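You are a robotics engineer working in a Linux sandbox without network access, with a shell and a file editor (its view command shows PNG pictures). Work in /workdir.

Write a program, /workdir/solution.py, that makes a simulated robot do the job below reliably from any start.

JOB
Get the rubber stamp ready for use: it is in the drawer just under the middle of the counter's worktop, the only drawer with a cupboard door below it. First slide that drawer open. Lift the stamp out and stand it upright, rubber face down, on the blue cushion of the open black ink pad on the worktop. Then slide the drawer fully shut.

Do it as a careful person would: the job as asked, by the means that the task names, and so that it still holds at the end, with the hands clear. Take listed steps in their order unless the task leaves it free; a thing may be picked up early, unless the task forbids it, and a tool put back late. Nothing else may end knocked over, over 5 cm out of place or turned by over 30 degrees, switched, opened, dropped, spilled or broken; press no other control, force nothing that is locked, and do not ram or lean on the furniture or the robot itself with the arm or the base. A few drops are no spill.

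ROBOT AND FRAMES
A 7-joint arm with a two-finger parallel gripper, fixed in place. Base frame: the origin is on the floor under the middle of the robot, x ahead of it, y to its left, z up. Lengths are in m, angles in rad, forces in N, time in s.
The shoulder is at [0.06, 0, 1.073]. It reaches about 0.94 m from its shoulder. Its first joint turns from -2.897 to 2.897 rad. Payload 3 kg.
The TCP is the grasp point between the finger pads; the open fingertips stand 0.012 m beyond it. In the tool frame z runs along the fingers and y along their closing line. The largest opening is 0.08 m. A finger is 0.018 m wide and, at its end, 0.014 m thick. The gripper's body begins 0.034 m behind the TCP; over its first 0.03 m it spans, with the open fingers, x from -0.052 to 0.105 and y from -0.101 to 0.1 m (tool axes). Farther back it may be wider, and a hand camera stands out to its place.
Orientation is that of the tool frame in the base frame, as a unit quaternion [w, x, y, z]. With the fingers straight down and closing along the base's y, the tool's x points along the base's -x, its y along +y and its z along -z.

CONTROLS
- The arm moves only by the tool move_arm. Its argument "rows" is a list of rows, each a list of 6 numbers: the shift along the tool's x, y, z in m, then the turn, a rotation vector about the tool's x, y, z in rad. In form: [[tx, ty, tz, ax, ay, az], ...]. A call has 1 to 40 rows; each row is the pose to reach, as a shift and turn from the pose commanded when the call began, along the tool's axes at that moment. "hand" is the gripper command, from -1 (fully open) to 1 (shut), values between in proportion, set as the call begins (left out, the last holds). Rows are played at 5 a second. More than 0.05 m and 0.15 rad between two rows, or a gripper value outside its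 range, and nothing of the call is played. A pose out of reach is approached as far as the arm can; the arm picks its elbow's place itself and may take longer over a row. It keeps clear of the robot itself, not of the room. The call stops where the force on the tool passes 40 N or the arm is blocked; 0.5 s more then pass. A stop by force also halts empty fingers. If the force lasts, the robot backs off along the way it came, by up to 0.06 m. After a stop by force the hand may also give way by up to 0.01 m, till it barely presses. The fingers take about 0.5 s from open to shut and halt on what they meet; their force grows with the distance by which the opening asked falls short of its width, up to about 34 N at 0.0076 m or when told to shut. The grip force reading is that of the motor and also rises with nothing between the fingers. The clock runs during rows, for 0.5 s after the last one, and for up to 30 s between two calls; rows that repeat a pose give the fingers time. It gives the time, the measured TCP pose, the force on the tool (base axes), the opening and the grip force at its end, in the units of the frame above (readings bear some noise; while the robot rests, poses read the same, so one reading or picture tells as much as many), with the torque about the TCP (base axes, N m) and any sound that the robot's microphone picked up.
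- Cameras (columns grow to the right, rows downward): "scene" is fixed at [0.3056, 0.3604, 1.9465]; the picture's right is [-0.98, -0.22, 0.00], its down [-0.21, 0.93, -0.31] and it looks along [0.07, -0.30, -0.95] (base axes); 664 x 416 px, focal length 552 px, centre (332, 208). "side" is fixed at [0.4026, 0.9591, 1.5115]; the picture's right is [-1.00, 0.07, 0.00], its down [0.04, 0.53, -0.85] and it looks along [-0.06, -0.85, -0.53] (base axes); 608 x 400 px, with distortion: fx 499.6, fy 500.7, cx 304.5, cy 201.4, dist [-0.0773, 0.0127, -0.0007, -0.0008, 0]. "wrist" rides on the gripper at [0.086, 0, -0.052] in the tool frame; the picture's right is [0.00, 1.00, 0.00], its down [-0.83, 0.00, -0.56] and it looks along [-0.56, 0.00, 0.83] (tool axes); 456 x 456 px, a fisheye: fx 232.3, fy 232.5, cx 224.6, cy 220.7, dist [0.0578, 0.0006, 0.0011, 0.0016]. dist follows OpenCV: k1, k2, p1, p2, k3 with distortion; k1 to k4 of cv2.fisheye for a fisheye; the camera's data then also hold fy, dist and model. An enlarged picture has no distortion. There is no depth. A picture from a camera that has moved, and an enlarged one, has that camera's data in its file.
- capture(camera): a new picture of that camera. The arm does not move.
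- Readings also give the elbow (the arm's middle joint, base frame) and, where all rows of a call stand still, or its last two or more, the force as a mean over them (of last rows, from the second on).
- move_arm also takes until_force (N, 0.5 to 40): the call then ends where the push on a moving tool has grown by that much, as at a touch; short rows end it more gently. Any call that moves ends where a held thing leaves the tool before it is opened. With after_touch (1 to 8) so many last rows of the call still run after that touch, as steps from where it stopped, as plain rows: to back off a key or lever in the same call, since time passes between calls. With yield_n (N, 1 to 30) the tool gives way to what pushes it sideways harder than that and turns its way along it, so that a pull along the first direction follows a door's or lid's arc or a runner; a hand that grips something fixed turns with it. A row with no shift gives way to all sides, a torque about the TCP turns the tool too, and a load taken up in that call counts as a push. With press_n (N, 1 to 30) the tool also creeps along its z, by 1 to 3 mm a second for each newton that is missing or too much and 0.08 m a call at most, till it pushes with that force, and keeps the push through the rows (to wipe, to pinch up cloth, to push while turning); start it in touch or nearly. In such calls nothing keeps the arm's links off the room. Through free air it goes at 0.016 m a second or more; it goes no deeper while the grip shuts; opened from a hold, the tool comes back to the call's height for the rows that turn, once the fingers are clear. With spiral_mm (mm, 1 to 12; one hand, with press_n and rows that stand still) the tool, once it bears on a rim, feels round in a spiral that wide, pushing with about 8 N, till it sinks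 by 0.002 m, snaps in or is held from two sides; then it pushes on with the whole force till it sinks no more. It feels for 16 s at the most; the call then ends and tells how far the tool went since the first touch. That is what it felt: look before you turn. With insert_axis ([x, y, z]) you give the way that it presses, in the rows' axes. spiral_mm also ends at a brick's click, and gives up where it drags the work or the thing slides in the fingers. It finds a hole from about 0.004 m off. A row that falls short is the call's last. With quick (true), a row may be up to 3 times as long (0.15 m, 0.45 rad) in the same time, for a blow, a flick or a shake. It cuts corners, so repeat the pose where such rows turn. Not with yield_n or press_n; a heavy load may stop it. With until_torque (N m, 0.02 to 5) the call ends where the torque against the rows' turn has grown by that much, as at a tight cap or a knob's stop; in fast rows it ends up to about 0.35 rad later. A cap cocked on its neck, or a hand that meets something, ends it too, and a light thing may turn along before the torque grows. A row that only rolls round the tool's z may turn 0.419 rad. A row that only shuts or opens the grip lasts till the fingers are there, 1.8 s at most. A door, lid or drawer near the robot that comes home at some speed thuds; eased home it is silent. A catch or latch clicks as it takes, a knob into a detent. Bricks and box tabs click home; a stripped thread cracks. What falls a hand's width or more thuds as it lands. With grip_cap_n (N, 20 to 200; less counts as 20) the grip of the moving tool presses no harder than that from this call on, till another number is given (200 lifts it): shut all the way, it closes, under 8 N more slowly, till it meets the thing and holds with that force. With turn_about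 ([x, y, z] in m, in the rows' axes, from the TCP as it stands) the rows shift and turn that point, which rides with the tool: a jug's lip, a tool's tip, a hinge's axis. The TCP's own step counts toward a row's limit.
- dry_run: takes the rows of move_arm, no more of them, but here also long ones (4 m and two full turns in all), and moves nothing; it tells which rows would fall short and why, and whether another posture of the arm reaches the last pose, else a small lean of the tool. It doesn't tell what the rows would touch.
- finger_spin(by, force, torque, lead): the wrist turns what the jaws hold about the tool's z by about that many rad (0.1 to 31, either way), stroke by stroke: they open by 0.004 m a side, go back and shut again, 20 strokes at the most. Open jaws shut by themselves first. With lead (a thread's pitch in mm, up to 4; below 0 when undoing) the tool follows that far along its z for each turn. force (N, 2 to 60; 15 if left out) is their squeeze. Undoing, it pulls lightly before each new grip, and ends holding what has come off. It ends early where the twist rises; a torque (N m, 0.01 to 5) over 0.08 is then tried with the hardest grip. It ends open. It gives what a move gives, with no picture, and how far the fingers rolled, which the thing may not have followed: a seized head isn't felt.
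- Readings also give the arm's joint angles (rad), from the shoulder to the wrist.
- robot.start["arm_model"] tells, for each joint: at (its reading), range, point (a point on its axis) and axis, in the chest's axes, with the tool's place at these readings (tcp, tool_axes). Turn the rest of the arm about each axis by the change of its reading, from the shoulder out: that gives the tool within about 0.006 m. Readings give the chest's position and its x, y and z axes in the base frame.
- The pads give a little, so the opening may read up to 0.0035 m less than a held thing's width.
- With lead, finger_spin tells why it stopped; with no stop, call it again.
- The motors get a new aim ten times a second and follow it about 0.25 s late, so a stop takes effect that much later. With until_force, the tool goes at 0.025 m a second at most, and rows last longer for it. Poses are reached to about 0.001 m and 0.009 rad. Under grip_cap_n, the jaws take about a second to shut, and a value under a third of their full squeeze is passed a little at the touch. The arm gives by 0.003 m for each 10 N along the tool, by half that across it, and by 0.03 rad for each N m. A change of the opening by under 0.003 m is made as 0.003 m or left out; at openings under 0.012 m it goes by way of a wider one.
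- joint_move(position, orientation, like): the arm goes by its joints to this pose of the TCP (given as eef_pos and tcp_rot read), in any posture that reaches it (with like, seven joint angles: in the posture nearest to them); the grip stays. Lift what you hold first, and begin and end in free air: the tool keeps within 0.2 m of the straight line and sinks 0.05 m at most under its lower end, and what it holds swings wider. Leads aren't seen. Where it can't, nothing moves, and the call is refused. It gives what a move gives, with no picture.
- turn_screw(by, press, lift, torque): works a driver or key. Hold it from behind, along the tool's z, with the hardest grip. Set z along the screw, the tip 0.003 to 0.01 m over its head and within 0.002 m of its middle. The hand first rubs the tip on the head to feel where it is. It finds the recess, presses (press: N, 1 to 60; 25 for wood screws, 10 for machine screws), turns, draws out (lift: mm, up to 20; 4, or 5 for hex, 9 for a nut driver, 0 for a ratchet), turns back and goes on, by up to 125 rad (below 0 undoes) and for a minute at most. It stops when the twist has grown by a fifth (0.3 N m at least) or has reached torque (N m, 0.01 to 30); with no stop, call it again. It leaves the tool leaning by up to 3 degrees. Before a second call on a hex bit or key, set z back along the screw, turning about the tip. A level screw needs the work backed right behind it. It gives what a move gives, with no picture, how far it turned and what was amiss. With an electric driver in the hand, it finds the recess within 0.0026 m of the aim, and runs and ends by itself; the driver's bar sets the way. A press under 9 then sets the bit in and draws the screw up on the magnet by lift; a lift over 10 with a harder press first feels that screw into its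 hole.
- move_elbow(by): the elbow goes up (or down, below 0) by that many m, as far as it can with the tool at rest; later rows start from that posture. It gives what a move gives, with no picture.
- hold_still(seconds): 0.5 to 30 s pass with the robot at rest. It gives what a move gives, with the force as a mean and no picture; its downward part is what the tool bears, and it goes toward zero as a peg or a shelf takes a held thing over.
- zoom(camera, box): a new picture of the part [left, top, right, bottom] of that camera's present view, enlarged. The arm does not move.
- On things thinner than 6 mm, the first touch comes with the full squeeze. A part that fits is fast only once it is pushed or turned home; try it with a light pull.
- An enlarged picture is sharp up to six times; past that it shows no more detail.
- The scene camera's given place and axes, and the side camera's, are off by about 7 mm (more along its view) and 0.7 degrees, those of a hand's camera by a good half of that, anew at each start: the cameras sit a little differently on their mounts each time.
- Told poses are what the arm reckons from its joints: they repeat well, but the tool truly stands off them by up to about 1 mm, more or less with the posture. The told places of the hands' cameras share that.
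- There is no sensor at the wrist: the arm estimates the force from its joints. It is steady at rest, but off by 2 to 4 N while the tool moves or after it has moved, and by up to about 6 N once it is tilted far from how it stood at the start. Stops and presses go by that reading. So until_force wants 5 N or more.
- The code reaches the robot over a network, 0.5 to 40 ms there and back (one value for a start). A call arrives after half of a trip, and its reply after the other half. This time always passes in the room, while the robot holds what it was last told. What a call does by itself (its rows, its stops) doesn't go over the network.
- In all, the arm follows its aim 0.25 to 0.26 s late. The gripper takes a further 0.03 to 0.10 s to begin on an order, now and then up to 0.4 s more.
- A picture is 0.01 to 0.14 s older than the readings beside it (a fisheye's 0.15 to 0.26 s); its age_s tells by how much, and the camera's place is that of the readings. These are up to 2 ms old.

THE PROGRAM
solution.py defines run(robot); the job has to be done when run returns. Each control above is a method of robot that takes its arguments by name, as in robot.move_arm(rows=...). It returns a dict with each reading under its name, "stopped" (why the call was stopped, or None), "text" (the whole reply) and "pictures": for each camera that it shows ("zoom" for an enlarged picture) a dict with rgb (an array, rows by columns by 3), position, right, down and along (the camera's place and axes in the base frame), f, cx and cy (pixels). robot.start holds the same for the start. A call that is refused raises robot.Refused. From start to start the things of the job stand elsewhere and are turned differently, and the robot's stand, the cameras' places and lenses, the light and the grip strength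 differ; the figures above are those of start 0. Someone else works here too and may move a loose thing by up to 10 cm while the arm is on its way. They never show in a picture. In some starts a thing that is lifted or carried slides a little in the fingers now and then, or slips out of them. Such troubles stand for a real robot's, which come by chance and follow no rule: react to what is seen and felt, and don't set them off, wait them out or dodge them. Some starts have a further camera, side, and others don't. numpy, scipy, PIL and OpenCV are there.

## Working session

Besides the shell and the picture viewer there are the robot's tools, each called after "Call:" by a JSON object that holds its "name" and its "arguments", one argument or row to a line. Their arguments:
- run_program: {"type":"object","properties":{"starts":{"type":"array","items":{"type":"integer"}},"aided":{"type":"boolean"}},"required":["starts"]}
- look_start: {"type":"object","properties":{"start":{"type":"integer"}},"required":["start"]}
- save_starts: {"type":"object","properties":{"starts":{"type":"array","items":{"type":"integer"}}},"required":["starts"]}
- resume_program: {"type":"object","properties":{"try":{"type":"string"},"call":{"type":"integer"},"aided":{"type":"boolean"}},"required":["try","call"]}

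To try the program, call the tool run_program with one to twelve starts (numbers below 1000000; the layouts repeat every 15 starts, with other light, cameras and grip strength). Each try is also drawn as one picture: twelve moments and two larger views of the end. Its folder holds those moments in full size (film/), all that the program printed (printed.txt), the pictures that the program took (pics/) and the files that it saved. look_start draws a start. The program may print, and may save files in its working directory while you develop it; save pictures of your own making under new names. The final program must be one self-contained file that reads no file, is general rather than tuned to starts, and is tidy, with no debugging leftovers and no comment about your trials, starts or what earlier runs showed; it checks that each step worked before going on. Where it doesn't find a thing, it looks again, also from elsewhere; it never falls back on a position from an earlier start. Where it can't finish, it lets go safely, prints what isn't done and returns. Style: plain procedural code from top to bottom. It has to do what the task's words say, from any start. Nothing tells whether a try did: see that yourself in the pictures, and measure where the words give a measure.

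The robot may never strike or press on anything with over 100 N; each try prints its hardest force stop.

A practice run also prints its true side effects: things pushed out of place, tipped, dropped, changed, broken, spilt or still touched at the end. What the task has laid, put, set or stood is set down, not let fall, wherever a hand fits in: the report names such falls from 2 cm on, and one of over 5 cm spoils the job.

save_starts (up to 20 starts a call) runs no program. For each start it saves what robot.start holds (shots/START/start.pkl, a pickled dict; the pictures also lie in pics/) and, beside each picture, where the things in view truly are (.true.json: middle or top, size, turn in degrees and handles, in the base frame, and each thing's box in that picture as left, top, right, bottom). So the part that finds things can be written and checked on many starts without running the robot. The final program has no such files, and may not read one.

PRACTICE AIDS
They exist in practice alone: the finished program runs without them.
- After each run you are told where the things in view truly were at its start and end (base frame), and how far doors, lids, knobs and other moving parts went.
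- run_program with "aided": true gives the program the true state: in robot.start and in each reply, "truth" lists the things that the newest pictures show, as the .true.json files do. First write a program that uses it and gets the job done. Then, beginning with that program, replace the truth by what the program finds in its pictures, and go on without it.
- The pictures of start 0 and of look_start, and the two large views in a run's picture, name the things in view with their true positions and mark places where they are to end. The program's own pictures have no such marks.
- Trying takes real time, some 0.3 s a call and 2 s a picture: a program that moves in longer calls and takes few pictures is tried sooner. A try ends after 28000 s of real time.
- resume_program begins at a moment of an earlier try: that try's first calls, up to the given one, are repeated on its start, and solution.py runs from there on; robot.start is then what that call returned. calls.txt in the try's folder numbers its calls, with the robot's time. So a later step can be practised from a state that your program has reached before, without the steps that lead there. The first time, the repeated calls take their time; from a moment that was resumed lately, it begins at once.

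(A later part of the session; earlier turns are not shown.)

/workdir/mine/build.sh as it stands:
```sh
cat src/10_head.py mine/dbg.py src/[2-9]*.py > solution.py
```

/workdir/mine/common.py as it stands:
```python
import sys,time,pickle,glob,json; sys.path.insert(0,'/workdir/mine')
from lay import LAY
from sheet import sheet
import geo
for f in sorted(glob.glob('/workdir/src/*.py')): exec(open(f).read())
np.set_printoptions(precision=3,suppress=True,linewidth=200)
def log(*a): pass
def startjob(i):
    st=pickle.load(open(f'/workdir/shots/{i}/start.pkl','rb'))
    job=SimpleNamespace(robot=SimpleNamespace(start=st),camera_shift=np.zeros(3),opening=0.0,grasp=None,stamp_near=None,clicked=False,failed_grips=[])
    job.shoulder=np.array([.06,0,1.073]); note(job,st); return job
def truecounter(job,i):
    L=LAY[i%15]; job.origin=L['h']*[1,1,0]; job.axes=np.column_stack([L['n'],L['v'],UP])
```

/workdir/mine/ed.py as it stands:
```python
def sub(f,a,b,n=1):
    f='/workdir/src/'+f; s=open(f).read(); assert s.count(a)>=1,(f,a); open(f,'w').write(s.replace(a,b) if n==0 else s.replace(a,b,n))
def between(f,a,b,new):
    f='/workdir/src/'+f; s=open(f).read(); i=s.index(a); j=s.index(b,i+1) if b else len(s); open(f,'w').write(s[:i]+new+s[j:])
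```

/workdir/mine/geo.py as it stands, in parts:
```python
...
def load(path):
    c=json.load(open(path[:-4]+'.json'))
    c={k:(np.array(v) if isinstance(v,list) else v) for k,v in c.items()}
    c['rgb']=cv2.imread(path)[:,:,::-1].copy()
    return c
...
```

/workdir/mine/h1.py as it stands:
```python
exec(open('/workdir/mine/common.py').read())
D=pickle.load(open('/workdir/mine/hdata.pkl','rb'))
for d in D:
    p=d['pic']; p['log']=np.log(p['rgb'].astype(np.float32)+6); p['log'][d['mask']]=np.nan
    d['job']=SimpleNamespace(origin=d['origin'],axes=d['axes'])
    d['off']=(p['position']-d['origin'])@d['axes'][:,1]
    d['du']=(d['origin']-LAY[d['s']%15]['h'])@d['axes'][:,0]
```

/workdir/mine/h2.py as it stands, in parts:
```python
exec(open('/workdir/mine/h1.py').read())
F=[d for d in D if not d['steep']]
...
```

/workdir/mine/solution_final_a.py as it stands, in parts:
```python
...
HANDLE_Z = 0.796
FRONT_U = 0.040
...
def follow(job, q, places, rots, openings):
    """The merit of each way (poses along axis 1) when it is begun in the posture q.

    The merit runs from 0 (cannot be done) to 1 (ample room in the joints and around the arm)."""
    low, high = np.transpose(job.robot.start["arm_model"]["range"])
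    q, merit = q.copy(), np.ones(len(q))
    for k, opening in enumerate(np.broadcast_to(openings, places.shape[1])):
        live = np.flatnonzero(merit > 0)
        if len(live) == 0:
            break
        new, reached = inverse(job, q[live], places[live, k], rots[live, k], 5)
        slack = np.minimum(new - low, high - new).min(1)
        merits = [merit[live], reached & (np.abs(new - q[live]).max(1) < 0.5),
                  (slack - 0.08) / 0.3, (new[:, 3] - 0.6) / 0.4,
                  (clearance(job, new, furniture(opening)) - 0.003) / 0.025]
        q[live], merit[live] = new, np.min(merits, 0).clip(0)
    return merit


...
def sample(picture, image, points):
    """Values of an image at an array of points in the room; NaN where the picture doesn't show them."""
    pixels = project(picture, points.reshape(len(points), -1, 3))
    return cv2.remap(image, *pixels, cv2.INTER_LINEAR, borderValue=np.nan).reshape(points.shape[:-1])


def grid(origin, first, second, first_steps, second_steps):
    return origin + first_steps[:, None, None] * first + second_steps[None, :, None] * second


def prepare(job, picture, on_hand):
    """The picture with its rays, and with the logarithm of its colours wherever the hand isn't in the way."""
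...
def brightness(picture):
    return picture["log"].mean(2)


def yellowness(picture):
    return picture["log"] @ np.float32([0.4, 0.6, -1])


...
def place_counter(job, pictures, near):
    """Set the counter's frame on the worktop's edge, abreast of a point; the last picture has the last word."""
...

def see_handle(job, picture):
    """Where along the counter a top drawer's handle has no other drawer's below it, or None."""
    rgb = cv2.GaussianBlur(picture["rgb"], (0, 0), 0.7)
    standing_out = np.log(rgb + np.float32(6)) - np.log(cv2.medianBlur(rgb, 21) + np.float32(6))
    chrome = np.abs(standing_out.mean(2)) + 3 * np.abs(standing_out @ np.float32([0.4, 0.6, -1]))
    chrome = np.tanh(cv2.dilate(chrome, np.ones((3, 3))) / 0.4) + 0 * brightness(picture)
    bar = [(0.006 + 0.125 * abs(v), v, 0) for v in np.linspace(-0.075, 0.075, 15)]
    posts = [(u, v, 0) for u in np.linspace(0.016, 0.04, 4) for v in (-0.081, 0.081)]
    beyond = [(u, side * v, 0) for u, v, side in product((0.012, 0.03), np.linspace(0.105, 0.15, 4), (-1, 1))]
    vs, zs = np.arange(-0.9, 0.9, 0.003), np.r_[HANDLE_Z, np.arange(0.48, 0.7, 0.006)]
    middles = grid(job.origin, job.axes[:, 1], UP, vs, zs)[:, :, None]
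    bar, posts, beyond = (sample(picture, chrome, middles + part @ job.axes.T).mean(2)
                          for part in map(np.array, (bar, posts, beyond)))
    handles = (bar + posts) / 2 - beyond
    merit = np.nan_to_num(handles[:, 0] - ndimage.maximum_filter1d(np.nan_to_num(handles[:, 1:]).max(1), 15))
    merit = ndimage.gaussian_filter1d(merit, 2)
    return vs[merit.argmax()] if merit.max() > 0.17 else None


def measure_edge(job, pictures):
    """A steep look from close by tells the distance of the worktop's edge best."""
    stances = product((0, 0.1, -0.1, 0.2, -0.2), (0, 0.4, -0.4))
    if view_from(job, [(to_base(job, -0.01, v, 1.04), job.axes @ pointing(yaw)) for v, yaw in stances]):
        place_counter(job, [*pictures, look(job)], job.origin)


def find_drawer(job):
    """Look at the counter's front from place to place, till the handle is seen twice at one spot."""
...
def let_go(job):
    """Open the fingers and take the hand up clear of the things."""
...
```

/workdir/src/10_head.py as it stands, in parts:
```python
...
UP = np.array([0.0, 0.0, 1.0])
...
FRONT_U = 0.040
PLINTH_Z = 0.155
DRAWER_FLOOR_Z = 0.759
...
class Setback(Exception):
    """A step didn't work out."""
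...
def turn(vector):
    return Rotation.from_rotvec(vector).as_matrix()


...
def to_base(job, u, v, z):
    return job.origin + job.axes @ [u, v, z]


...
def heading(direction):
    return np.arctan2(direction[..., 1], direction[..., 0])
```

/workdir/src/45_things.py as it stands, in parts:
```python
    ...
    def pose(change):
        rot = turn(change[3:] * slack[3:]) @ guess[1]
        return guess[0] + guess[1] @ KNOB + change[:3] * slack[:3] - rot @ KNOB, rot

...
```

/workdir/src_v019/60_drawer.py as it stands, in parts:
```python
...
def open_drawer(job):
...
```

View /workdir/mine/a.png

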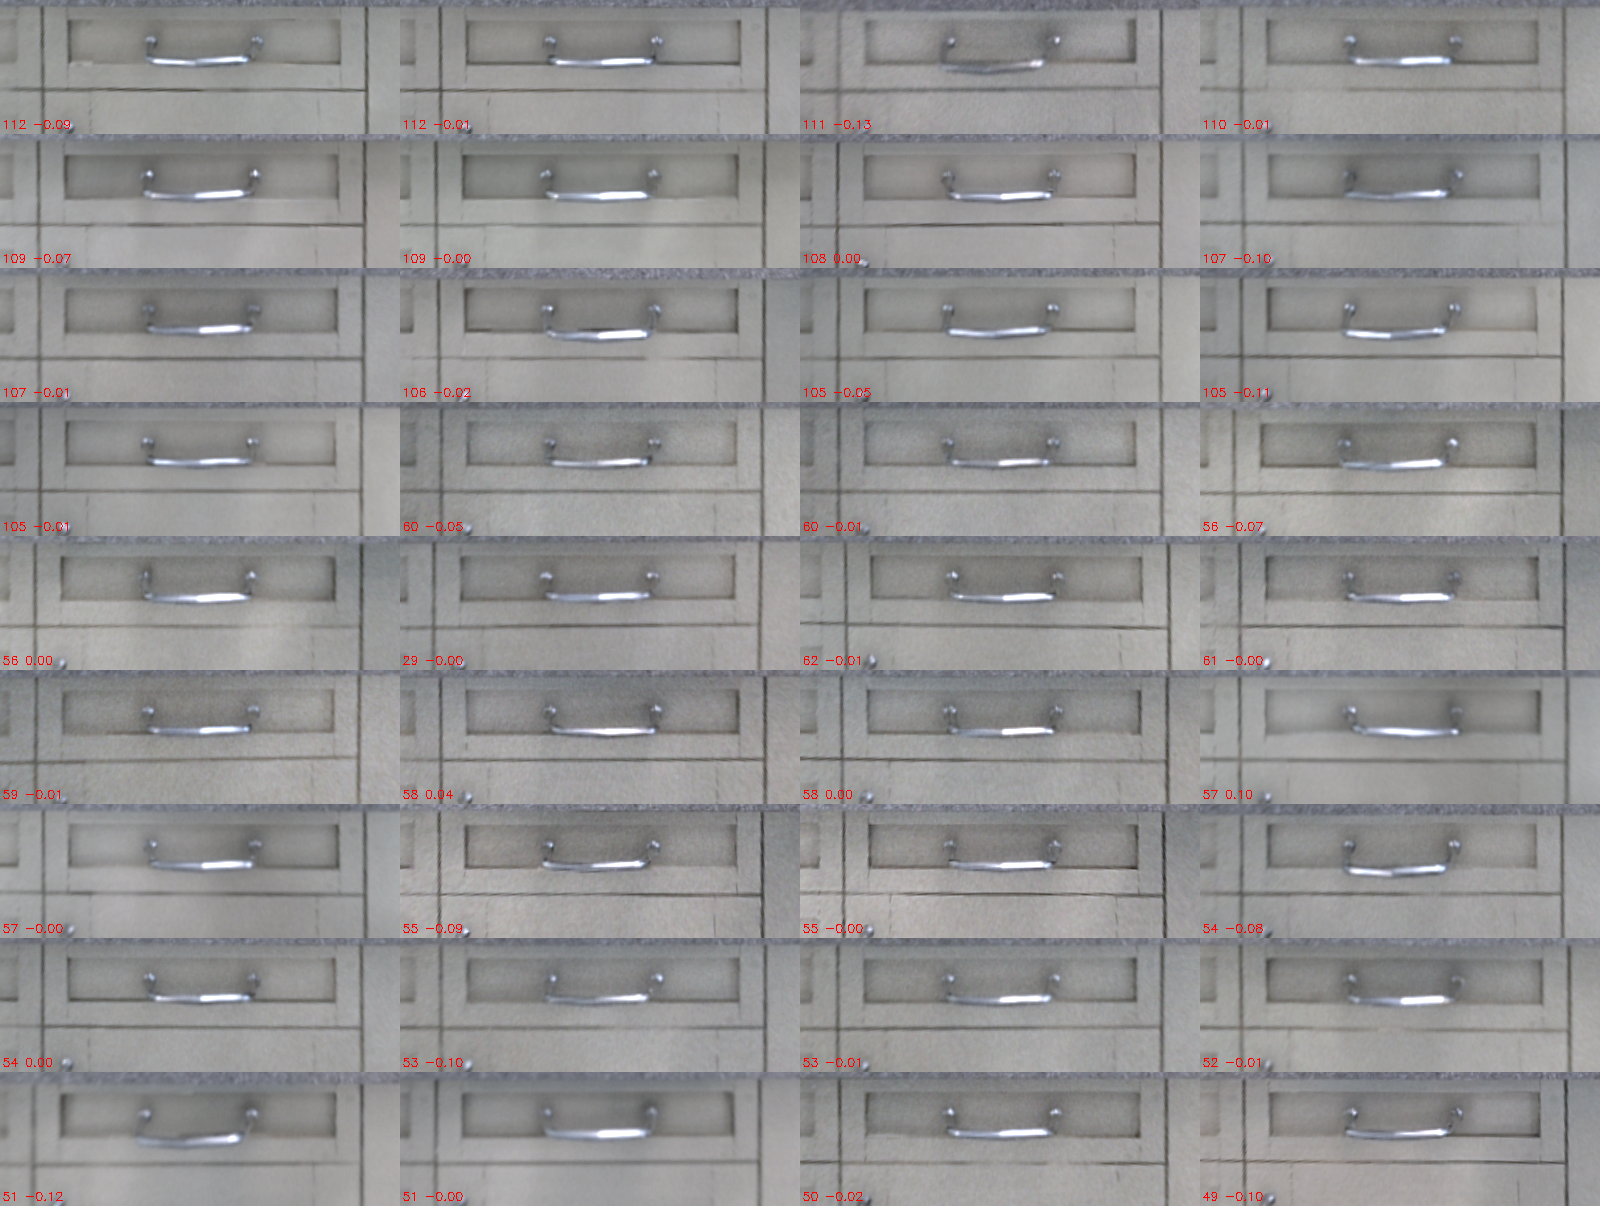

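```bash
cd /workdir && cat > mine/h3.py <<'E'
exec(open('/workdir/mine/h1.py').read())
F=[d for d in D if not d['steep']]
zs=np.arange(0.88,0.1,-0.002); vs=np.arange(0.95,-1.25,-0.002)
acc=[];accy=[]
for d in F:
    p=d['pic']; job=d['job']; truecounter(job,d['s'])
    pts=grid(to_base(job,0.04,0,0),UP,job.axes[:,1],zs,vs)
    b=sample(p,brightness(p),pts); acc.append(b-np.nanmedian(b))
    b=sample(p,yellowness(p),pts); accy.append(b-np.nanmedian(b))
m=np.nanmean(acc,0); y=np.nanmean(accy,0)
im=np.vstack([np.clip(np.nan_to_num(m)*250+150,0,255),np.clip(np.nan_to_num(y)*900+150,0,255)]).astype(np.uint8)
im=cv2.resize(im,None,fx=1.5,fy=1.5); im=cv2.cvtColor(im,cv2.COLOR_GRAY2BGR)
for v in np.arange(0.9,-1.25,-0.1): cv2.putText(im,'%.1f'%v,(int((0.95-v)/0.002*1.5),580),0,0.4,(0,0,255)); cv2.line(im,(int((0.95-v)/0.002*1.5),560),(int((0.95-v)/0.002*1.5),585),(0,0,255))
for z in np.arange(0.8,0.1,-0.1): cv2.putText(im,'_%.1f'%z,(0,int((0.88-z)/0.002*1.5)),0,0.4,(0,0,255))
cv2.imwrite('mine/a.png',im)
# old detector's profile for 111
for d in D:
    if d['s']==111: print(d['steep'],d['off'],d['du'],np.degrees(heading(d['axes'][:,0])))
E
python3 mine/h3.py 2>/dev/null
```

```text
False -0.4057182875669362 0.0026156933587177986 -0.4999999999999982
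False -0.1324160237428676 -0.003911261774492957 -0.39999999999999813
True -0.11460876840252562 4.054946122936222e-05 -0.19999999999999796
```

View /workdir/mine/a.png

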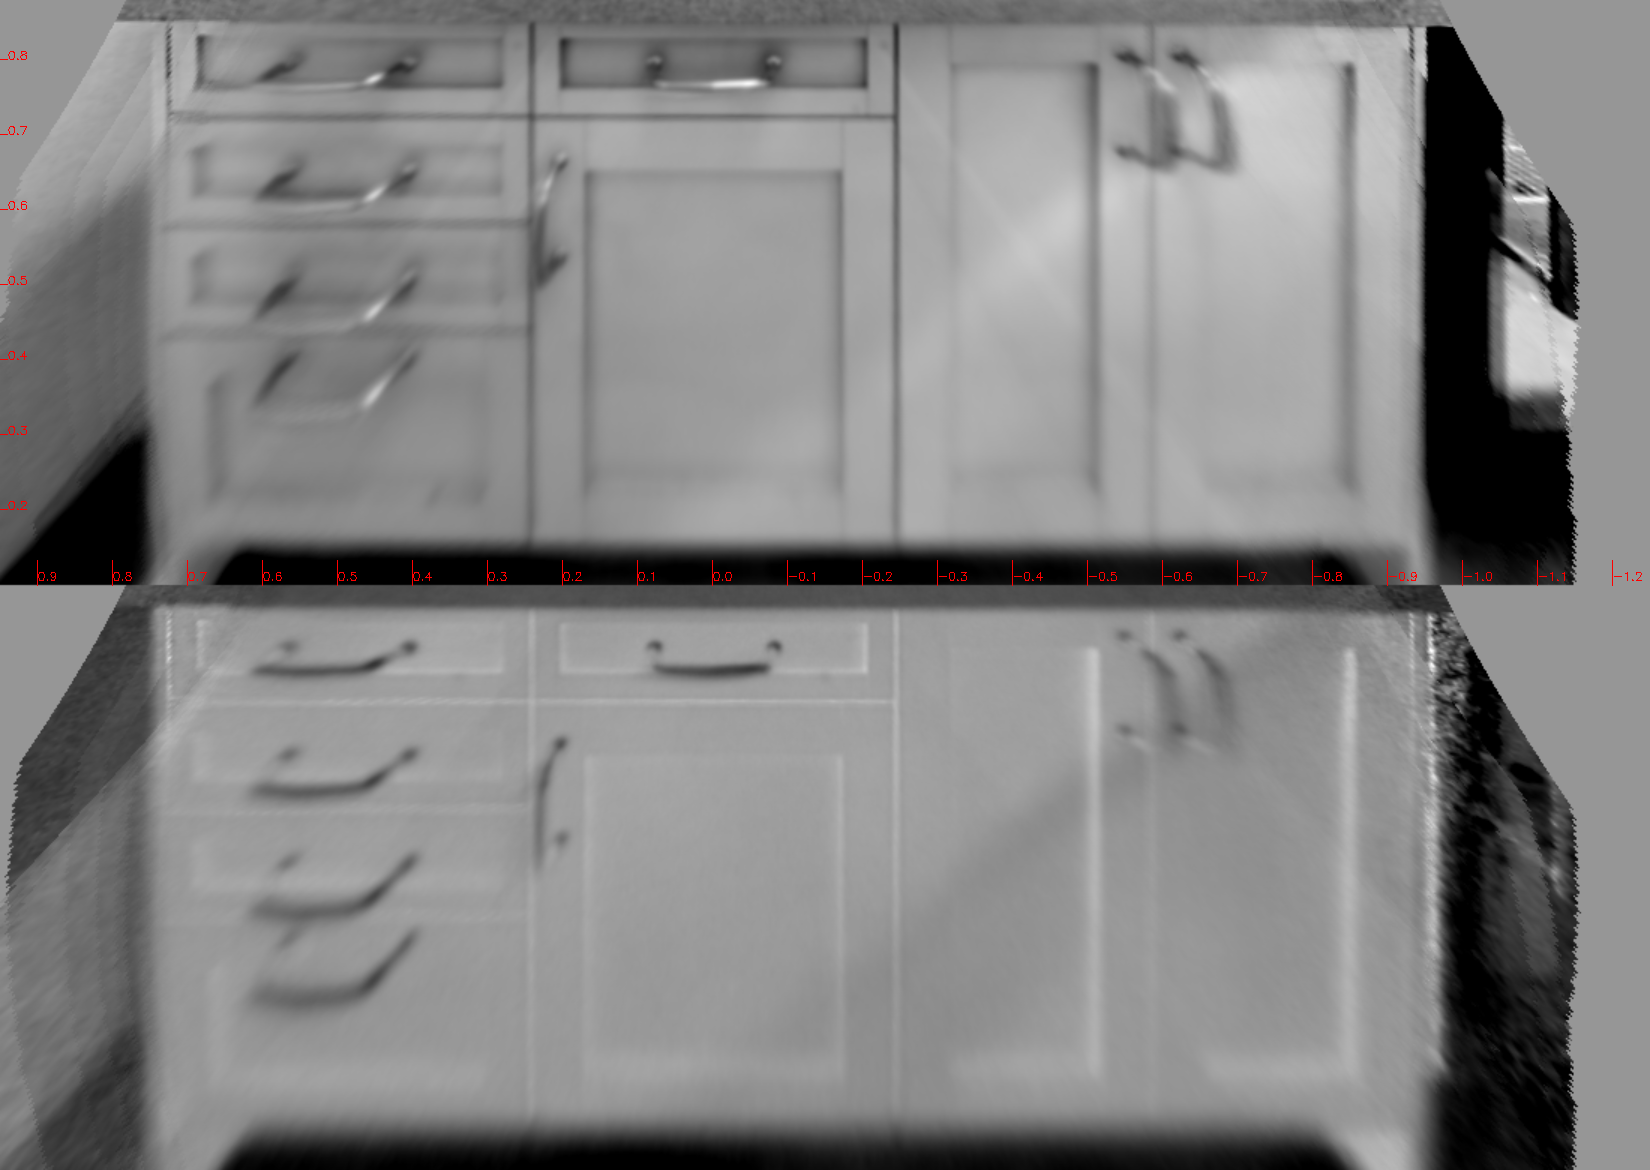

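```bash
cd /workdir && cat > mine/h4.py <<'E'
exec(open('/workdir/mine/h1.py').read())
F=[d for d in D if not d['steep']]
vs=np.arange(-0.9,0.9,0.003)
def cues(job,picture):
    rgb = cv2.GaussianBlur(picture["rgb"], (0, 0), 1.0)
    out = np.log(rgb + np.float32(6)) - np.log(cv2.medianBlur(rgb, 21) + np.float32(6)) + 0*picture['log']
    chrome = np.tanh(-out @ np.float32([0.4, 0.6, -1]) / 0.08)
    chrome = chrome.clip(0)
    bar = np.array([(0.006 + 0.125 * abs(v), v, 0) for v in np.linspace(-0.07, 0.07, 29)])
    beyond = np.array([(0.015, s*v, 0) for v in np.linspace(0.1, 0.16, 13) for s in (-1,1)])
    zs=np.r_[HANDLE_Z+np.arange(-0.015,0.016,0.003), np.arange(0.48, 0.7, 0.004)]
    middles = grid(job.origin, job.axes[:, 1], UP, vs, zs)[:, :, None]
    b,o=(sample(picture, chrome, middles + part @ job.axes.T).mean(2) for part in (bar,beyond))
    H=np.nan_to_num(b-o)
    top=H[:,:11].max(1); low=ndimage.maximum_filter1d(H[:,11:].max(1),15)
    front=sample(picture,brightness(picture),grid(to_base(job,FRONT_U,0,0),job.axes[:,1],UP,vs,np.arange(0.4,0.83,0.005)))
    ridge=ndimage.gaussian_filter1d(front,1.5,axis=0,order=2)*1.5**2
    g=np.nan_to_num(np.tanh(ridge/0.03).mean(1)); g=ndimage.maximum_filter1d(g,3)
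    k=81
    gaps=np.minimum(np.roll(g,k),np.roll(g,-k))
    return top,low,gaps,g
def old(job,picture):
    src=open('/workdir/mine/solution_final_a.py').read(); s=src[src.index('def see_handle'):src.index('def measure_edge')]
    s=s.replace('return vs[merit.argmax()] if merit.max() > 0.17 else None','return merit'); G=dict(globals()); exec(s,G); return G['see_handle'](job,picture)
R=[]
for d in F:
    top,low,gaps,g=cues(d['job'],d['pic']); o=old(d['job'],d['pic'])
    row=[d['s'],d['off']]
    for m in o,ndimage.gaussian_filter1d(top-low,2),gaps:
        near=np.abs(vs)<0.04; row+=[m[near].max(),m[~near].max(),vs[near][m[near].argmax()]]
    R.append(row)
R=np.array(R)
for name,sel in ('near',np.abs(R[:,1])<0.15),('far',np.abs(R[:,1])>=0.15):
    print(name,sel.sum())
    for j,n in enumerate(['old','chrome','gaps']):
        t,f,e=R[sel,2+3*j:5+3*j].T
        print(' ',n,'true',np.percentile(t,[0,5,50]),'false',np.percentile(f,[50,95,100]),'margin',np.percentile(t-f,[0,5,50]),'err',np.percentile(e,[0,5,50,95,100]))
print(R[R[:,0]==111])
E
python3 mine/h4.py
```

```text
near 103
  old true [-0.015  0.11   0.373] false [0.095 0.193 0.245] margin [-0.221 -0.128  0.29 ] err [-0.009 -0.009 -0.003  0.006  0.012]
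  chrome true [-0.015  0.394  0.66 ] false [0.386 0.47  0.493] margin [-0.092  0.173  0.262] err [-0.039 -0.006  0.     0.006  0.036]
  gaps true [-0.03   0.531  0.914] false [0.301 0.428 0.603] margin [-0.064  0.201  0.598] err [-0.015 -0.009 -0.003  0.006  0.015]
far 33
  old true [0.001 0.102 0.315] false [0.115 0.227 0.249] margin [-0.213 -0.086  0.228] err [-0.039 -0.019 -0.006  0.     0.009]
  chrome true [0.145 0.282 0.552] false [0.293 0.407 0.415] margin [-0.016  0.077  0.262] err [-0.039 -0.02   0.003  0.009  0.012]
  gaps true [0.    0.    0.745] false [0.572 0.651 0.95 ] margin [-0.612 -0.575  0.178] err [-0.039 -0.037 -0.003  0.009  0.012]
[[111.     -0.406   0.001   0.214  -0.021   0.186   0.166  -0.036   0.      0.26   -0.009]
 [111.     -0.132   0.111   0.174  -0.006   0.525   0.236   0.      0.525   0.328  -0.003]]
```

```bash
cd /workdir && cat >> mine/h4.py <<'E'
for d,r in zip(F,R):
    if r[2]-r[3]<0.03 or r[5]<0.4: print(d['pic']['file'][14:],'du %.3f ang %.1f'%(d['du'],np.degrees(heading(d['axes'][:,0])-heading(LAY[d['s']%15]['n']))),r[1:])
E
python3 mine/h4.py | tail -n +11
```

```text
022_start111/pics/004_wrist.png du 0.003 ang -0.5 [-0.406  0.001  0.214 -0.021  0.186  0.166 -0.036  0.     0.26  -0.009]
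022_start111/pics/008_wrist.png du -0.004 ang -0.4 [-0.132  0.111  0.174 -0.006  0.525  0.236  0.     0.525  0.328 -0.003]
022_start105/pics/004_wrist.png du -0.002 ang -0.4 [-0.049  0.203  0.24  -0.003  0.726  0.391  0.003  0.982  0.272  0.   ]
021_start60/pics/008_wrist.png du -0.002 ang 0.3 [-0.009  0.352  0.11  -0.003  0.39   0.169  0.003  0.848  0.233 -0.003]
019_start51/pics/004_wrist.png du 0.002 ang -0.2 [-0.175  0.147  0.247 -0.003  0.602  0.296  0.003  0.703  0.406  0.003]
019_start51/pics/007_wrist.png du 0.004 ang -0.1 [-0.116  0.171  0.165  0.     0.436  0.238  0.009  0.74   0.275  0.006]
019_start46/pics/006_wrist.png du -0.006 ang 0.9 [-0.213  0.315  0.037 -0.009  0.394  0.279  0.     0.821  0.578 -0.009]
016_start13/pics/004_wrist.png du -0.003 ang -0.6 [-0.127  0.11   0.245 -0.009  0.646  0.346  0.     0.587  0.355 -0.006]
015_start28/pics/006_wrist.png du -0.002 ang -0.2 [-0.317  0.173  0.249 -0.009  0.616  0.293  0.     0.     0.559 -0.012]
015_start15/pics/004_wrist.png du -0.001 ang -0.3 [-0.411  0.035  0.07  -0.039  0.145  0.16  -0.039  0.     0.187 -0.036]
015_start15/pics/010_wrist.png du 0.000 ang -0.4 [-0.159  0.201  0.103  0.     0.346  0.136  0.009  0.718  0.392  0.009]
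013_start5/pics/019_wrist.png du -0.002 ang 0.5 [ 0.005  0.002  0.219  0.003 -0.01   0.025 -0.039 -0.01   0.018 -0.003]
013_start4/pics/019_wrist.png du -0.002 ang 0.1 [ 0.    -0.014  0.126 -0.003 -0.015  0.037  0.027  0.035  0.06   0.   ]
013_start2/pics/019_wrist.png du -0.008 ang -0.5 [-0.001 -0.008  0.213  0.012 -0.002  0.09  -0.012 -0.03   0.034  0.015]
013_start1/pics/019_wrist.png du -0.003 ang 0.5 [ 0.002 -0.015  0.195  0.009 -0.012  0.053  0.036  0.003  0.039 -0.003]
013_start0/pics/021_wrist.png du 0.005 ang -0.7 [-0.002 -0.004  0.198 -0.003 -0.008  0.054 -0.027 -0.005  0.035 -0.003]
```

```bash
cd /workdir && cp -r src src_v022 && grep -n "def see_handle" -A 50 src/40*.py | head -70; cat src/90_run.py; sed -n '/^def open_drawer/,/^def press_home/p' src/60_drawer.py
```

```text
122:def see_handle(job, picture):
123-    """Where along the counter a top drawer's handle has no other drawer's below it, or None."""
124-    rgb = cv2.GaussianBlur(picture["rgb"], (0, 0), 0.7)
125-    standing_out = np.log(rgb + np.float32(6)) - np.log(cv2.medianBlur(rgb, 21) + np.float32(6))
126-    chrome = np.abs(standing_out.mean(2)) + 3 * np.abs(standing_out @ np.float32([0.4, 0.6, -1]))
127-    chrome = np.tanh(cv2.dilate(chrome, np.ones((3, 3))) / 0.4) + 0 * brightness(picture)
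128-    bar = [(0.006 + 0.125 * abs(v), v, 0) for v in np.linspace(-0.075, 0.075, 15)]
129-    posts = [(u, v, 0) for u in np.linspace(0.016, 0.04, 4) for v in (-0.081, 0.081)]
130-    beyond = [(u, side * v, 0) for u, v, side in product((0.012, 0.03), np.linspace(0.105, 0.15, 4), (-1, 1))]
131-    vs, zs = np.arange(-0.9, 0.9, 0.003), np.r_[HANDLE_Z, np.arange(0.48, 0.7, 0.006)]
132-    middles = grid(job.origin, job.axes[:, 1], UP, vs, zs)[:, :, None]
133-    bar, posts, beyond = (sample(picture, chrome, middles + part @ job.axes.T).mean(2)
134-                          for part in map(np.array, (bar, posts, beyond)))
135-    handles = (bar + posts) / 2 - beyond
136-    merit = np.nan_to_num(handles[:, 0] - ndimage.maximum_filter1d(np.nan_to_num(handles[:, 1:]).max(1), 15))
137-    merit = ndimage.gaussian_filter1d(merit, 2)
138-    log("handle", vs[merit.argmax()], float(merit.max()), float(merit[np.abs(vs - vs[merit.argmax()]) > 0.1].max()))  #DBG
139-    return vs[merit.argmax()] if merit.max() > 0.17 else None
140-
141-
142-def measure_edge(job, pictures):
143-    """A steep look from close by tells the distance of the worktop's edge best."""
144-    stances = product((0, 0.1, -0.1, 0.2, -0.2), (0, 0.4, -0.4))
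145-    if view_from(job, [(to_base(job, -0.01, v, 1.04), job.axes @ pointing(yaw)) for v, yaw in stances]):
146-        place_counter(job, [*pictures, look(job)], job.origin)
147-
148-
149-def find_drawer(job):
150-    """Look at the counter's front from place to place, till the handle is seen twice at one spot."""
151-    pictures = [prepare(job, picture, camera == "wrist") for camera, picture in job.robot.start["pictures"].items()]
152-    place_counter(job, pictures, job.pose[0])
153-    sidesteps, seen = [0.25, -0.5, 0.75, -1.0, 0.5, 0.0], False
154-    while sidesteps:
155-        stances = [(u, v + side * shift, tilt) for shift, side, (u, v, tilt) in product(
156-            (0, 0.1, 0.2, 0.3), (1, -1), [(-0.25, 0, 0.65), (-0.18, 0, 0.55)])]
157-        view_from(job, [(to_base(job, u, v, 1.07), job.axes @ pointing(0, tilt)) for u, v, tilt in stances])
158-        pictures.append(look(job))
159-        place_counter(job, pictures, job.origin)
160-        v = see_handle(job, pictures[-1])
161-        confirmed = seen and v is not None and abs(v) < 0.02
162-        sidestep = sidesteps.pop(0) if seen or v is None else 0.0
163-        job.origin = to_base(job, 0, sidestep if v is None else v, 0)
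164-        log("counter", job.origin, np.degrees(heading(job.axes[:, 0])))  #DBG
165-        if confirmed:
166-            return measure_edge(job, pictures)
167-        seen = v is not None
168-    raise Setback("the drawer's handle is nowhere to be seen")
169-
170-
# ---------------------------------------------------------------- the job

def run(robot):
    job = SimpleNamespace(robot=robot, camera_shift=np.zeros(3), opening=0.0, clicked=False,
                          grasp=None, stamp_near=None, failed_grips=[])
    job.shoulder = np.array(robot.start["chest position"]) + robot.start["arm_model"]["point"][0]
    note(job, robot.start)
    calibrate_wrist(job, robot.start["pictures"]["wrist"])
    steps = [("find the drawer", find_drawer), ("open the drawer", open_drawer),
             ("stand the stamp on the cushion", stamp_to_cushion), ("shut the drawer", shut_drawer)]
    for i, (_, step) in enumerate(steps):
        try:
            step(job)
            truth_log(job, _)  #DBG
        except (Setback, robot.Refused) as setback:
            print(f"Stopped: {setback}. Not done: {', '.join(name for name, _ in steps[i:])}.")
            free_hand(job)
            return
    print("The stamp stands on the cushion and the drawer is shut.")
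def open_drawer(job):
    job.yaws, opening, posture = plan_pull(job)
    first, second = job.yaws
    swing_to(job, posture)
    if second != first:
        bring_drawer_to(job, REGRIP_AT, first)
    bring_drawer_to(job, opening, second)
    leave_handle(job, second)
    job.handle_posture = np.array(job.reading["joint angles"])


def press_home(job, force):
```

Call:
{"name": "save_starts", "arguments": {
  "starts": [111,200,201,202,203,204,205,206,207,208,209,210,211,212,213,214,215,216,217,218]
}}

```text
shots/111: start.pkl, pics/000_scene.true.json, pics/000_wrist.true.json, pics/000_side.true.json
shots/200: start.pkl, pics/000_scene.true.json, pics/000_wrist.true.json, pics/000_side.true.json
shots/201: start.pkl, pics/000_scene.true.json, pics/000_wrist.true.json, pics/000_side.true.json
shots/202: start.pkl, pics/000_scene.true.json, pics/000_wrist.true.json, pics/000_side.true.json
shots/203: start.pkl, pics/000_scene.true.json, pics/000_wrist.true.json, pics/000_side.true.json
shots/204: start.pkl, pics/000_scene.true.json, pics/000_wrist.true.json, pics/000_side.true.json
shots/205: start.pkl, pics/000_scene.true.json, pics/000_wrist.true.json, pics/000_side.true.json
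shots/206: start.pkl, pics/000_scene.true.json, pics/000_wrist.true.json, pics/000_side.true.json
shots/207: start.pkl, pics/000_scene.true.json, pics/000_wrist.true.json, pics/000_side.true.json
shots/208: start.pkl, pics/000_scene.true.json, pics/000_wrist.true.json, pics/000_side.true.json
shots/209: start.pkl, pics/000_scene.true.json, pics/000_wrist.true.json, pics/000_side.true.json
shots/210: start.pkl, pics/000_scene.true.json, pics/000_wrist.true.json, pics/000_side.true.json
shots/211: start.pkl, pics/000_scene.true.json, pics/000_wrist.true.json, pics/000_side.true.json
shots/212: start.pkl, pics/000_scene.true.json, pics/000_wrist.true.json, pics/000_side.true.json
shots/213: start.pkl, pics/000_scene.true.json, pics/000_wrist.true.json, pics/000_side.true.json
shots/214: start.pkl, pics/000_scene.true.json, pics/000_wrist.true.json, pics/000_side.true.json
shots/215: start.pkl, pics/000_scene.true.json, pics/000_wrist.true.json, pics/000_side.true.json
shots/216: start.pkl, pics/000_scene.true.json, pics/000_wrist.true.json, pics/000_side.true.json
shots/217: start.pkl, pics/000_scene.true.json, pics/000_wrist.true.json, pics/000_side.true.json
shots/218: start.pkl, pics/000_scene.true.json, pics/000_wrist.true.json, pics/000_side.true.json
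```

```bash
cd /workdir && python3 - <<'E'
exec(open('/workdir/mine/ed.py').read())
f=[x for x in __import__('os').listdir('src') if x.startswith('40')][0]
between(f,"def see_handle","def measure_edge",'''def handle_merits(job, picture, vs):
    """How clearly each place along the counter has a top drawer's chrome bar, and no other bar below it."""
    rgb = cv2.GaussianBlur(picture["rgb"], (0, 0), 1.0)
    soft, around = (yellowness({"log": np.log(image + np.float32(6))}) for image in (rgb, cv2.medianBlur(rgb, 21)))
    chrome = np.tanh((around - soft) / 0.08).clip(0) + 0 * brightness(picture)
    bar = [(0.006 + 0.125 * abs(v), v, 0) for v in np.linspace(-0.07, 0.07, 29)]
    beyond = [(0.015, side * v, 0) for v, side in product(np.linspace(0.1, 0.16, 13), (-1, 1))]
    best_bars = []
    for zs in HANDLE_Z + np.arange(-0.015, 0.016, 0.003), np.arange(0.48, 0.7, 0.004):
        middles = grid(job.origin, job.axes[:, 1], UP, vs, zs)[:, :, None]
        on, off = (sample(picture, chrome, middles + np.array(part) @ job.axes.T).mean(2) for part in (bar, beyond))
        best_bars.append(np.nan_to_num(on - off).max(1))
    return ndimage.gaussian_filter1d(best_bars[0] - ndimage.maximum_filter1d(best_bars[1], 15).clip(0), 2)


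def gap_merits(job, picture, vs):
    """How clearly a dark gap between two fronts runs down the counter at each place along it."""
    points = grid(to_base(job, FRONT_U, 0, 0), job.axes[:, 1], UP, vs, np.arange(0.4, 0.83, 0.005))
    grooves = ndimage.gaussian_filter1d(sample(picture, brightness(picture), points), 1.5, axis=0, order=2)
    return ndimage.gaussian_filter1d(np.nan_to_num(np.tanh(grooves / 0.013)).mean(1).clip(0), 1)


def see_drawer(job, picture):
    """Where along the counter the drawer over the cupboard door is, or None."""
    vs = np.arange(-0.9, 0.9, 0.003)
    handles = handle_merits(job, picture, vs)
    gaps = sum(gap_merits(job, picture, vs + side * FRONT_HALF_WIDTH) for side in (-1, 1))
    merit = (handles + 0.25 * gaps) * (handles > 0.15)
    log("handle", vs[merit.argmax()], float(merit.max()), float(merit[np.abs(vs - vs[merit.argmax()]) > 0.1].max()))  #DBG
    return vs[merit.argmax()] if merit.max() > 0.4 else None


''')
sub(f,"v = see_handle(job, pictures[-1])","v = see_drawer(job, pictures[-1])")
sub('10_head.py',"PLINTH_Z = 0.155","FRONT_HALF_WIDTH = 0.243\nPLINTH_Z = 0.155")
E
cat > mine/h5.py <<'E'
exec(open('/workdir/mine/h1.py').read())
F=[d for d in D if not d['steep'] and not ('013_' in d['pic']['file'] and int(d['pic']['file'][-13:-10])>=19)]
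vs=np.arange(-0.9,0.9,0.003); rng=np.random.default_rng(0)
def degrade(d,level):
    p=dict(d['pic']); job=SimpleNamespace(origin=d['origin'].copy(),axes=d['axes'])
    if level:
        im=cv2.GaussianBlur(p['rgb'].astype(np.float32),(0,0),0.9*level)*(1-0.25*level)
        im=im+rng.normal(0,2.5*level,im.shape)
        p['rgb']=im.clip(0,255).astype(np.uint8); p['log']=np.log(p['rgb'].astype(np.float32)+6); p['log'][d['mask']]=np.nan
        job.origin+=job.axes[:,0]*rng.normal(0,0.004*level); job.axes=turn(rng.normal(0,0.007*level)*UP)@job.axes
    return job,p
for level in 0,1,1.5:
    R=[]; t0=time.time()
    for d in F:
        job,p=degrade(d,level)
        h=handle_merits(job,p,vs); g=sum(gap_merits(job,p,vs+s*FRONT_HALF_WIDTH) for s in(-1,1))
        m=(h+0.25*g)*(h>0.15); near=np.abs(vs)<0.025; far=np.abs(vs)>0.15
        R.append([d['s'],d['off'],m[near].max(),m[~near].max(),m[far].max(),vs[m.argmax()],h[near].max(),h[far].max(),g[near].max()])
    R=np.array(R); print('level',level,(time.time()-t0)/len(F))
    for name,sel in ('near',np.abs(R[:,1])<0.1),('far',np.abs(R[:,1])>=0.1):
        t,f,ff,e,h,hf,g=R[sel,2:].T
        print(' ',name,sel.sum(),'true',np.percentile(t,[0,5,50]),'margin',np.percentile(t-f,[0,5,50]),'farfalse',np.percentile(ff,[50,95,100]),'err',np.percentile(e[t>0.4],[0,5,50,95,100]),'\n       h',np.percentile(h,[0,5,50]),'hfalse',np.percentile(hf,[50,95,100]),'g',np.percentile(g,[0,5,50]))
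    print(R[R[:,0]==111])
E
python3 mine/h5.py
```

```text
level 0 0.15243490597673956
  near 86 true [0.776 0.872 1.023] margin [0.376 0.42  0.488] farfalse [0. 0. 0.] err [-0.012 -0.006  0.     0.006  0.009] 
       h [0.39  0.517 0.667] hfalse [0.006 0.037 0.064] g [1.049 1.268 1.455]
  far 45 true [0.    0.587 0.877] margin [-0.188  0.167  0.431] farfalse [0.    0.    0.318] err [-0.009 -0.006  0.     0.003  0.006] 
       h [-0.023  0.356  0.57 ] hfalse [0.037 0.103 0.16 ] g [0.563 0.781 1.237]
[[111.     -0.406  -0.      0.188   0.     -0.033   0.089   0.059   0.918]
 [111.     -0.132   0.835   0.372   0.      0.      0.525   0.011   1.237]]
level 1 0.16778736988096746
  near 86 true [0.628 0.715 0.874] margin [0.259 0.305 0.434] farfalse [0. 0. 0.] err [-0.009 -0.006  0.     0.006  0.006] 
       h [0.281 0.415 0.565] hfalse [0.006 0.063 0.082] g [0.834 0.854 1.339]
  far 45 true [0.    0.503 0.701] margin [-0.151  0.114  0.354] farfalse [0.    0.    0.297] err [-0.012 -0.006  0.     0.003  0.006] 
       h [-0.003  0.272  0.458] hfalse [0.026 0.12  0.177] g [0.566 0.787 1.018]
[[111.     -0.406  -0.      0.      0.     -0.9     0.085   0.025   0.861]
 [111.     -0.132   0.671   0.324   0.      0.      0.436   0.      0.955]]
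level 1.5 0.17355044743486944
  near 86 true [0.459 0.55  0.72 ] margin [0.199 0.238 0.374] farfalse [0. 0. 0.] err [-0.015 -0.009  0.     0.008  0.018] 
       h [0.157 0.304 0.454] hfalse [0.013 0.07  0.104] g [0.774 0.808 1.151]
  far 45 true [0.    0.072 0.558] margin [0.    0.025 0.335] farfalse [0. 0. 0.] err [-0.006 -0.006  0.     0.003  0.006] 
       h [-0.125  0.101  0.315] hfalse [0.026 0.101 0.137] g [0.762 0.766 1.01 ]
[[111.     -0.406   0.      0.      0.     -0.9    -0.079   0.048   0.771]
 [111.     -0.132   0.514   0.233   0.      0.003   0.315   0.      0.87 ]]
```

Call:
{"name": "save_starts", "arguments": {
  "starts": [219,220,221,222,223,224,225,226,227,228,229,230,231,232,233,234,235,236,237,238]
}}

```text
shots/219: start.pkl, pics/000_scene.true.json, pics/000_wrist.true.json, pics/000_side.true.json
shots/220: start.pkl, pics/000_scene.true.json, pics/000_wrist.true.json, pics/000_side.true.json
shots/221: start.pkl, pics/000_scene.true.json, pics/000_wrist.true.json, pics/000_side.true.json
shots/222: start.pkl, pics/000_scene.true.json, pics/000_wrist.true.json, pics/000_side.true.json
shots/223: start.pkl, pics/000_scene.true.json, pics/000_wrist.true.json, pics/000_side.true.json
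shots/224: start.pkl, pics/000_scene.true.json, pics/000_wrist.true.json, pics/000_side.true.json
shots/225: start.pkl, pics/000_scene.true.json, pics/000_wrist.true.json, pics/000_side.true.json
shots/226: start.pkl, pics/000_scene.true.json, pics/000_wrist.true.json, pics/000_side.true.json
shots/227: start.pkl, pics/000_scene.true.json, pics/000_wrist.true.json, pics/000_side.true.json
shots/228: start.pkl, pics/000_scene.true.json, pics/000_wrist.true.json, pics/000_side.true.json
shots/229: start.pkl, pics/000_scene.true.json, pics/000_wrist.true.json, pics/000_side.true.json
shots/230: start.pkl, pics/000_scene.true.json, pics/000_wrist.true.json, pics/000_side.true.json
shots/231: start.pkl, pics/000_scene.true.json, pics/000_wrist.true.json, pics/000_side.true.json
shots/232: start.pkl, pics/000_scene.true.json, pics/000_wrist.true.json, pics/000_side.true.json
shots/233: start.pkl, pics/000_scene.true.json, pics/000_wrist.true.json, pics/000_side.true.json
shots/234: start.pkl, pics/000_scene.true.json, pics/000_wrist.true.json, pics/000_side.true.json
shots/235: start.pkl, pics/000_scene.true.json, pics/000_wrist.true.json, pics/000_side.true.json
shots/236: start.pkl, pics/000_scene.true.json, pics/000_wrist.true.json, pics/000_side.true.json
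shots/237: start.pkl, pics/000_scene.true.json, pics/000_wrist.true.json, pics/000_side.true.json
shots/238: start.pkl, pics/000_scene.true.json, pics/000_wrist.true.json, pics/000_side.true.json
```

```bash
cd /workdir && python3 - <<'E'
exec(open('/workdir/mine/ed.py').read())
f=[x for x in __import__('os').listdir('src') if x.startswith('40')][0]
between(f,"def find_drawer(job):","    sidesteps, seen",'''def find_drawer(job, first_pictures, aside):
    """Look at the counter's front from place to place, till the drawer is seen twice at one spot."""
    pictures = list(first_pictures)
''')
sub(f,"""        stances = [(u, v + side * shift, tilt) for shift, side, (u, v, tilt) in product(
            (0, 0.1, 0.2, 0.3), (1, -1), [(-0.25, 0, 0.65), (-0.18, 0, 0.55)])]
""","""        stances = [(u, aside + side * shift, tilt) for shift, side, (u, tilt) in product(
            (0, 0.1, 0.2, 0.3), (1, -1), [(-0.25, 0.65), (-0.18, 0.55)])]
""")
sub(f,"the drawer's handle is nowhere to be seen","the drawer is nowhere to be seen")
sub('60_drawer.py',"def open_drawer(job):","def pull_drawer(job):")
sub('60_drawer.py',"def press_home(job, force):",'''def open_drawer(job):
    """Find the drawer and pull it out; while it stays shut, look for it anew from aside."""
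    pictures = [prepare(job, picture, camera == "wrist") for camera, picture in job.robot.start["pictures"].items()]
    place_counter(job, pictures, job.pose[0])
    for aside in 0.0, 0.12, -0.12:
        find_drawer(job, pictures, aside)
        try:
            return pull_drawer(job)
        except (Setback, job.robot.Refused) as setback:
            if job.opening > 0.01:
                raise
            print(f"Trying again: {setback}")
            let_go(job)
            job.opening = 0.0
    raise Setback("the drawer stays shut")


def press_home(job, force):''')
sub('90_run.py',"""    steps = [("find the drawer", find_drawer), ("open the drawer", open_drawer),
             ("stand the stamp on the cushion", stamp_to_cushion), ("shut the drawer", shut_drawer)]
""","""    steps = [("open the drawer", open_drawer), ("stand the stamp on the cushion", stamp_to_cushion),
             ("shut the drawer", shut_drawer)]
""")
E
cat mine/build.sh mine/dbg.py mine/inject2.py mine/sum.sh
cat > mine/camq.py <<'E'
exec(open('/workdir/mine/common.py').read())
import os
R=[]
for i in sorted(map(int,os.listdir('shots'))):
    p=pickle.load(open(f'shots/{i}/start.pkl','rb'))['pictures']['wrist']; im=p['rgb'].astype(np.float32)
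    body=im[415:445,170:280]; noise=(body-cv2.GaussianBlur(body,(0,0),3)).std()/body.mean()
    g=np.log(im.mean(2)+6); box=(slice(285,345),slice(95,150))
    gs=cv2.GaussianBlur(g,(0,0),0.6); gl=cv2.GaussianBlur(g,(0,0),2.0)
    mag=lambda a:np.percentile(np.hypot(*np.gradient(a))[box],97)
    c=np.median(im[60:280,60:400],(0,1))
    R.append([i,c.mean(),np.log(c[0]/c[2]),np.log(c[1]**2/c[0]/c[2])/2,noise,mag(gs)/mag(gl),(im[60:280,60:400].max(2)>250).mean()])
R=np.array(R); names='bright warm green noise sharp sat'.split()
for j,n in enumerate(names,1):
    o=R[R[:,j].argsort()]
    print(n,'low',' '.join('%d:%.3g'%(r[0],r[j]) for r in o[:6]),'| med %.3g |'%np.median(o[:,j]),'high',' '.join('%d:%.3g'%(r[0],r[j]) for r in o[-6:]),'| 111: %.3g'%R[R[:,0]==111][0,j])
E
python3 mine/camq.py
```

```text
cat src/10_head.py mine/dbg.py src/[2-9]*.py > solution.py
np.set_printoptions(precision=3, suppress=True, linewidth=250)
def log(*a):
    out = []
    for x in a:
        if isinstance(x, dict) and "eef_pos" in x:
            extra = [l for l in x["text"].split("\n") if l.split(":")[0] not in ("time_s", "eef_pos", "tcp_rot", "contact_force", "moment", "finger_gap", "grasp_force", "joint angles", "elbow", "chest position", "chest axes", "mean force") and not l.startswith("joints allow")]
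            out.append(f'-> t={x["time_s"]} {x["eef_pos"]} F={x["contact_force"]} gap={x["finger_gap"]} q={x["joint angles"]} {x["stopped"] or ""} {extra or ""}')
        elif isinstance(x, float): out.append("%.4f" % x)
        else: out.append(str(x))
    open("log.txt", "a").write(" ".join(out) + "\n")



def truth_log(job, tag, stamp=None, cushion=None):
    st = job.robot.start
    if "truth" not in st: return
    if tag == "find the drawer":
        d = [t for t in st["truth"] if "drawer" in t["name"] and "axis" in t][0]
        log("TRUE counter", 1000 * to_counter(job, np.array(d["handles"][0]))[:2], np.degrees(heading(-np.array(d["axis"]) @ job.axes)))
    if tag in ("round", "gripped", "down"):
        for t in job.robot.capture(camera="wrist")["truth"]:
            if "stamp" in t["name"]:
                log("TRUE", tag, t["centre"], t["handles"], t["yaw"], t["tilt"], t["size"], "knob in tool", 1000 * (t["handles"][0] - job.pose[0]) @ job.pose[1])
            if "pad" in t["name"] and "top" in t:
                log("TRUE pad", t["top"], t["yaw"], cushion)



_nm, _go, _k = next_move, grasps_on, [0]
def next_move(job, stamp, cushion):
    global grasps_on
    if not upright(stamp) and _k[0] < 2:
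        _k[0] += 1
        grasps_on = lambda job, s: (g for g in _go(job, s) if g.cost == 0.5)
        targets = drawer_targets(job, stamp[1], 45) if _k[0] == 2 else drawer_targets(job, stamp[1], 45)
        m = plan_move(job, stamp, targets); grasps_on = _go
        log("FORCED", m and m.grasp.width)
        if m: return m
    return _nm(job, stamp, cushion)
for r in runs/$1_start*; do echo "== $r: $(tr '\n' '|' < $r/printed.txt | cut -c1-400)"; grep -E '^(TRUE counter|pull|MOVE|again|setdown|stands|shut|carry)|stopped in row .*(left|passed|blocked)|thud' $r/log.txt | sed -E 's/np.float64//g; s/(0\.[0-9]{3})[0-9]+/\1/g; s/^pull ([0-9.]+) \[[^]]*\] (\(.*\)) \[.*/pull \1 \2/; s/^(MOVE \[[^]]*\] [^[]*)\[.*/\1/; s/q=\[[^]]*\]//; s/  +/ /g' | cut -c1-150 | tr '\n' ';'; echo; echo "   minswing $(grep ^swing $r/log.txt | cut -d' ' -f2 | sort -n | head -1)"; done
bright low 235:59 236:61.3 53:64.7 45:65 230:67.3 224:68 | med 83 | high 215:108 206:108 44:109 50:109 218:110 207:143 | 111: 90.3
warm low 111:-0.168 210:-0.116 226:-0.108 238:-0.0953 11:-0.0916 209:-0.087 | med 0.0471 | high 215:0.215 50:0.223 10:0.233 17:0.25 206:0.261 59:0.288 | 111: -0.168
green low 46:-0.0181 211:-0.0134 218:-0.0134 229:-0.012 55:-0.0115 19:-0.0113 | med 0.0203 | high 227:0.0463 20:0.0477 235:0.0504 4:0.0506 216:0.0551 212:0.0651 | 111: 0.0311
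noise low 23:0.00468 220:0.00495 224:0.00519 44:0.00573 30:0.00587 13:0.0059 | med 0.013 | high 15:0.0258 4:0.0262 203:0.0327 204:0.0498 210:0.0591 216:0.0785 | 111: 0.0131
sharp low 4:1.55 14:1.56 38:1.61 215:1.64 32:1.65 205:1.66 | med 1.93 | high 40:2.27 43:2.32 28:2.32 221:2.35 21:2.39 17:2.39 | 111: 1.69
sat low 0:0 1:0 2:0 3:0 4:0 5:0 | med 0 | high 17:2.67e-05 21:5.35e-05 33:6.68e-05 207:0.000201 205:0.000227 203:0.00171 | 111: 0
```

Call:
{"name": "save_starts", "arguments": {
  "starts": [239,240,241,242,243,244,245,246,247,248,249,250,251,252,253,254,255,256,257,258]
}}

```text
shots/239: start.pkl, pics/000_scene.true.json, pics/000_wrist.true.json, pics/000_side.true.json
shots/240: start.pkl, pics/000_scene.true.json, pics/000_wrist.true.json, pics/000_side.true.json
shots/241: start.pkl, pics/000_scene.true.json, pics/000_wrist.true.json, pics/000_side.true.json
shots/242: start.pkl, pics/000_scene.true.json, pics/000_wrist.true.json, pics/000_side.true.json
shots/243: start.pkl, pics/000_scene.true.json, pics/000_wrist.true.json, pics/000_side.true.json
shots/244: start.pkl, pics/000_scene.true.json, pics/000_wrist.true.json, pics/000_side.true.json
shots/245: start.pkl, pics/000_scene.true.json, pics/000_wrist.true.json, pics/000_side.true.json
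shots/246: start.pkl, pics/000_scene.true.json, pics/000_wrist.true.json, pics/000_side.true.json
shots/247: start.pkl, pics/000_scene.true.json, pics/000_wrist.true.json, pics/000_side.true.json
shots/248: start.pkl, pics/000_scene.true.json, pics/000_wrist.true.json, pics/000_side.true.json
shots/249: start.pkl, pics/000_scene.true.json, pics/000_wrist.true.json, pics/000_side.true.json
shots/250: start.pkl, pics/000_scene.true.json, pics/000_wrist.true.json, pics/000_side.true.json
shots/251: start.pkl, pics/000_scene.true.json, pics/000_wrist.true.json, pics/000_side.true.json
shots/252: start.pkl, pics/000_scene.true.json, pics/000_wrist.true.json, pics/000_side.true.json
shots/253: start.pkl, pics/000_scene.true.json, pics/000_wrist.true.json, pics/000_side.true.json
shots/254: start.pkl, pics/000_scene.true.json, pics/000_wrist.true.json, pics/000_side.true.json
shots/255: start.pkl, pics/000_scene.true.json, pics/000_wrist.true.json, pics/000_side.true.json
shots/256: start.pkl, pics/000_scene.true.json, pics/000_wrist.true.json, pics/000_side.true.json
shots/257: start.pkl, pics/000_scene.true.json, pics/000_wrist.true.json, pics/000_side.true.json
shots/258: start.pkl, pics/000_scene.true.json, pics/000_wrist.true.json, pics/000_side.true.json
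```

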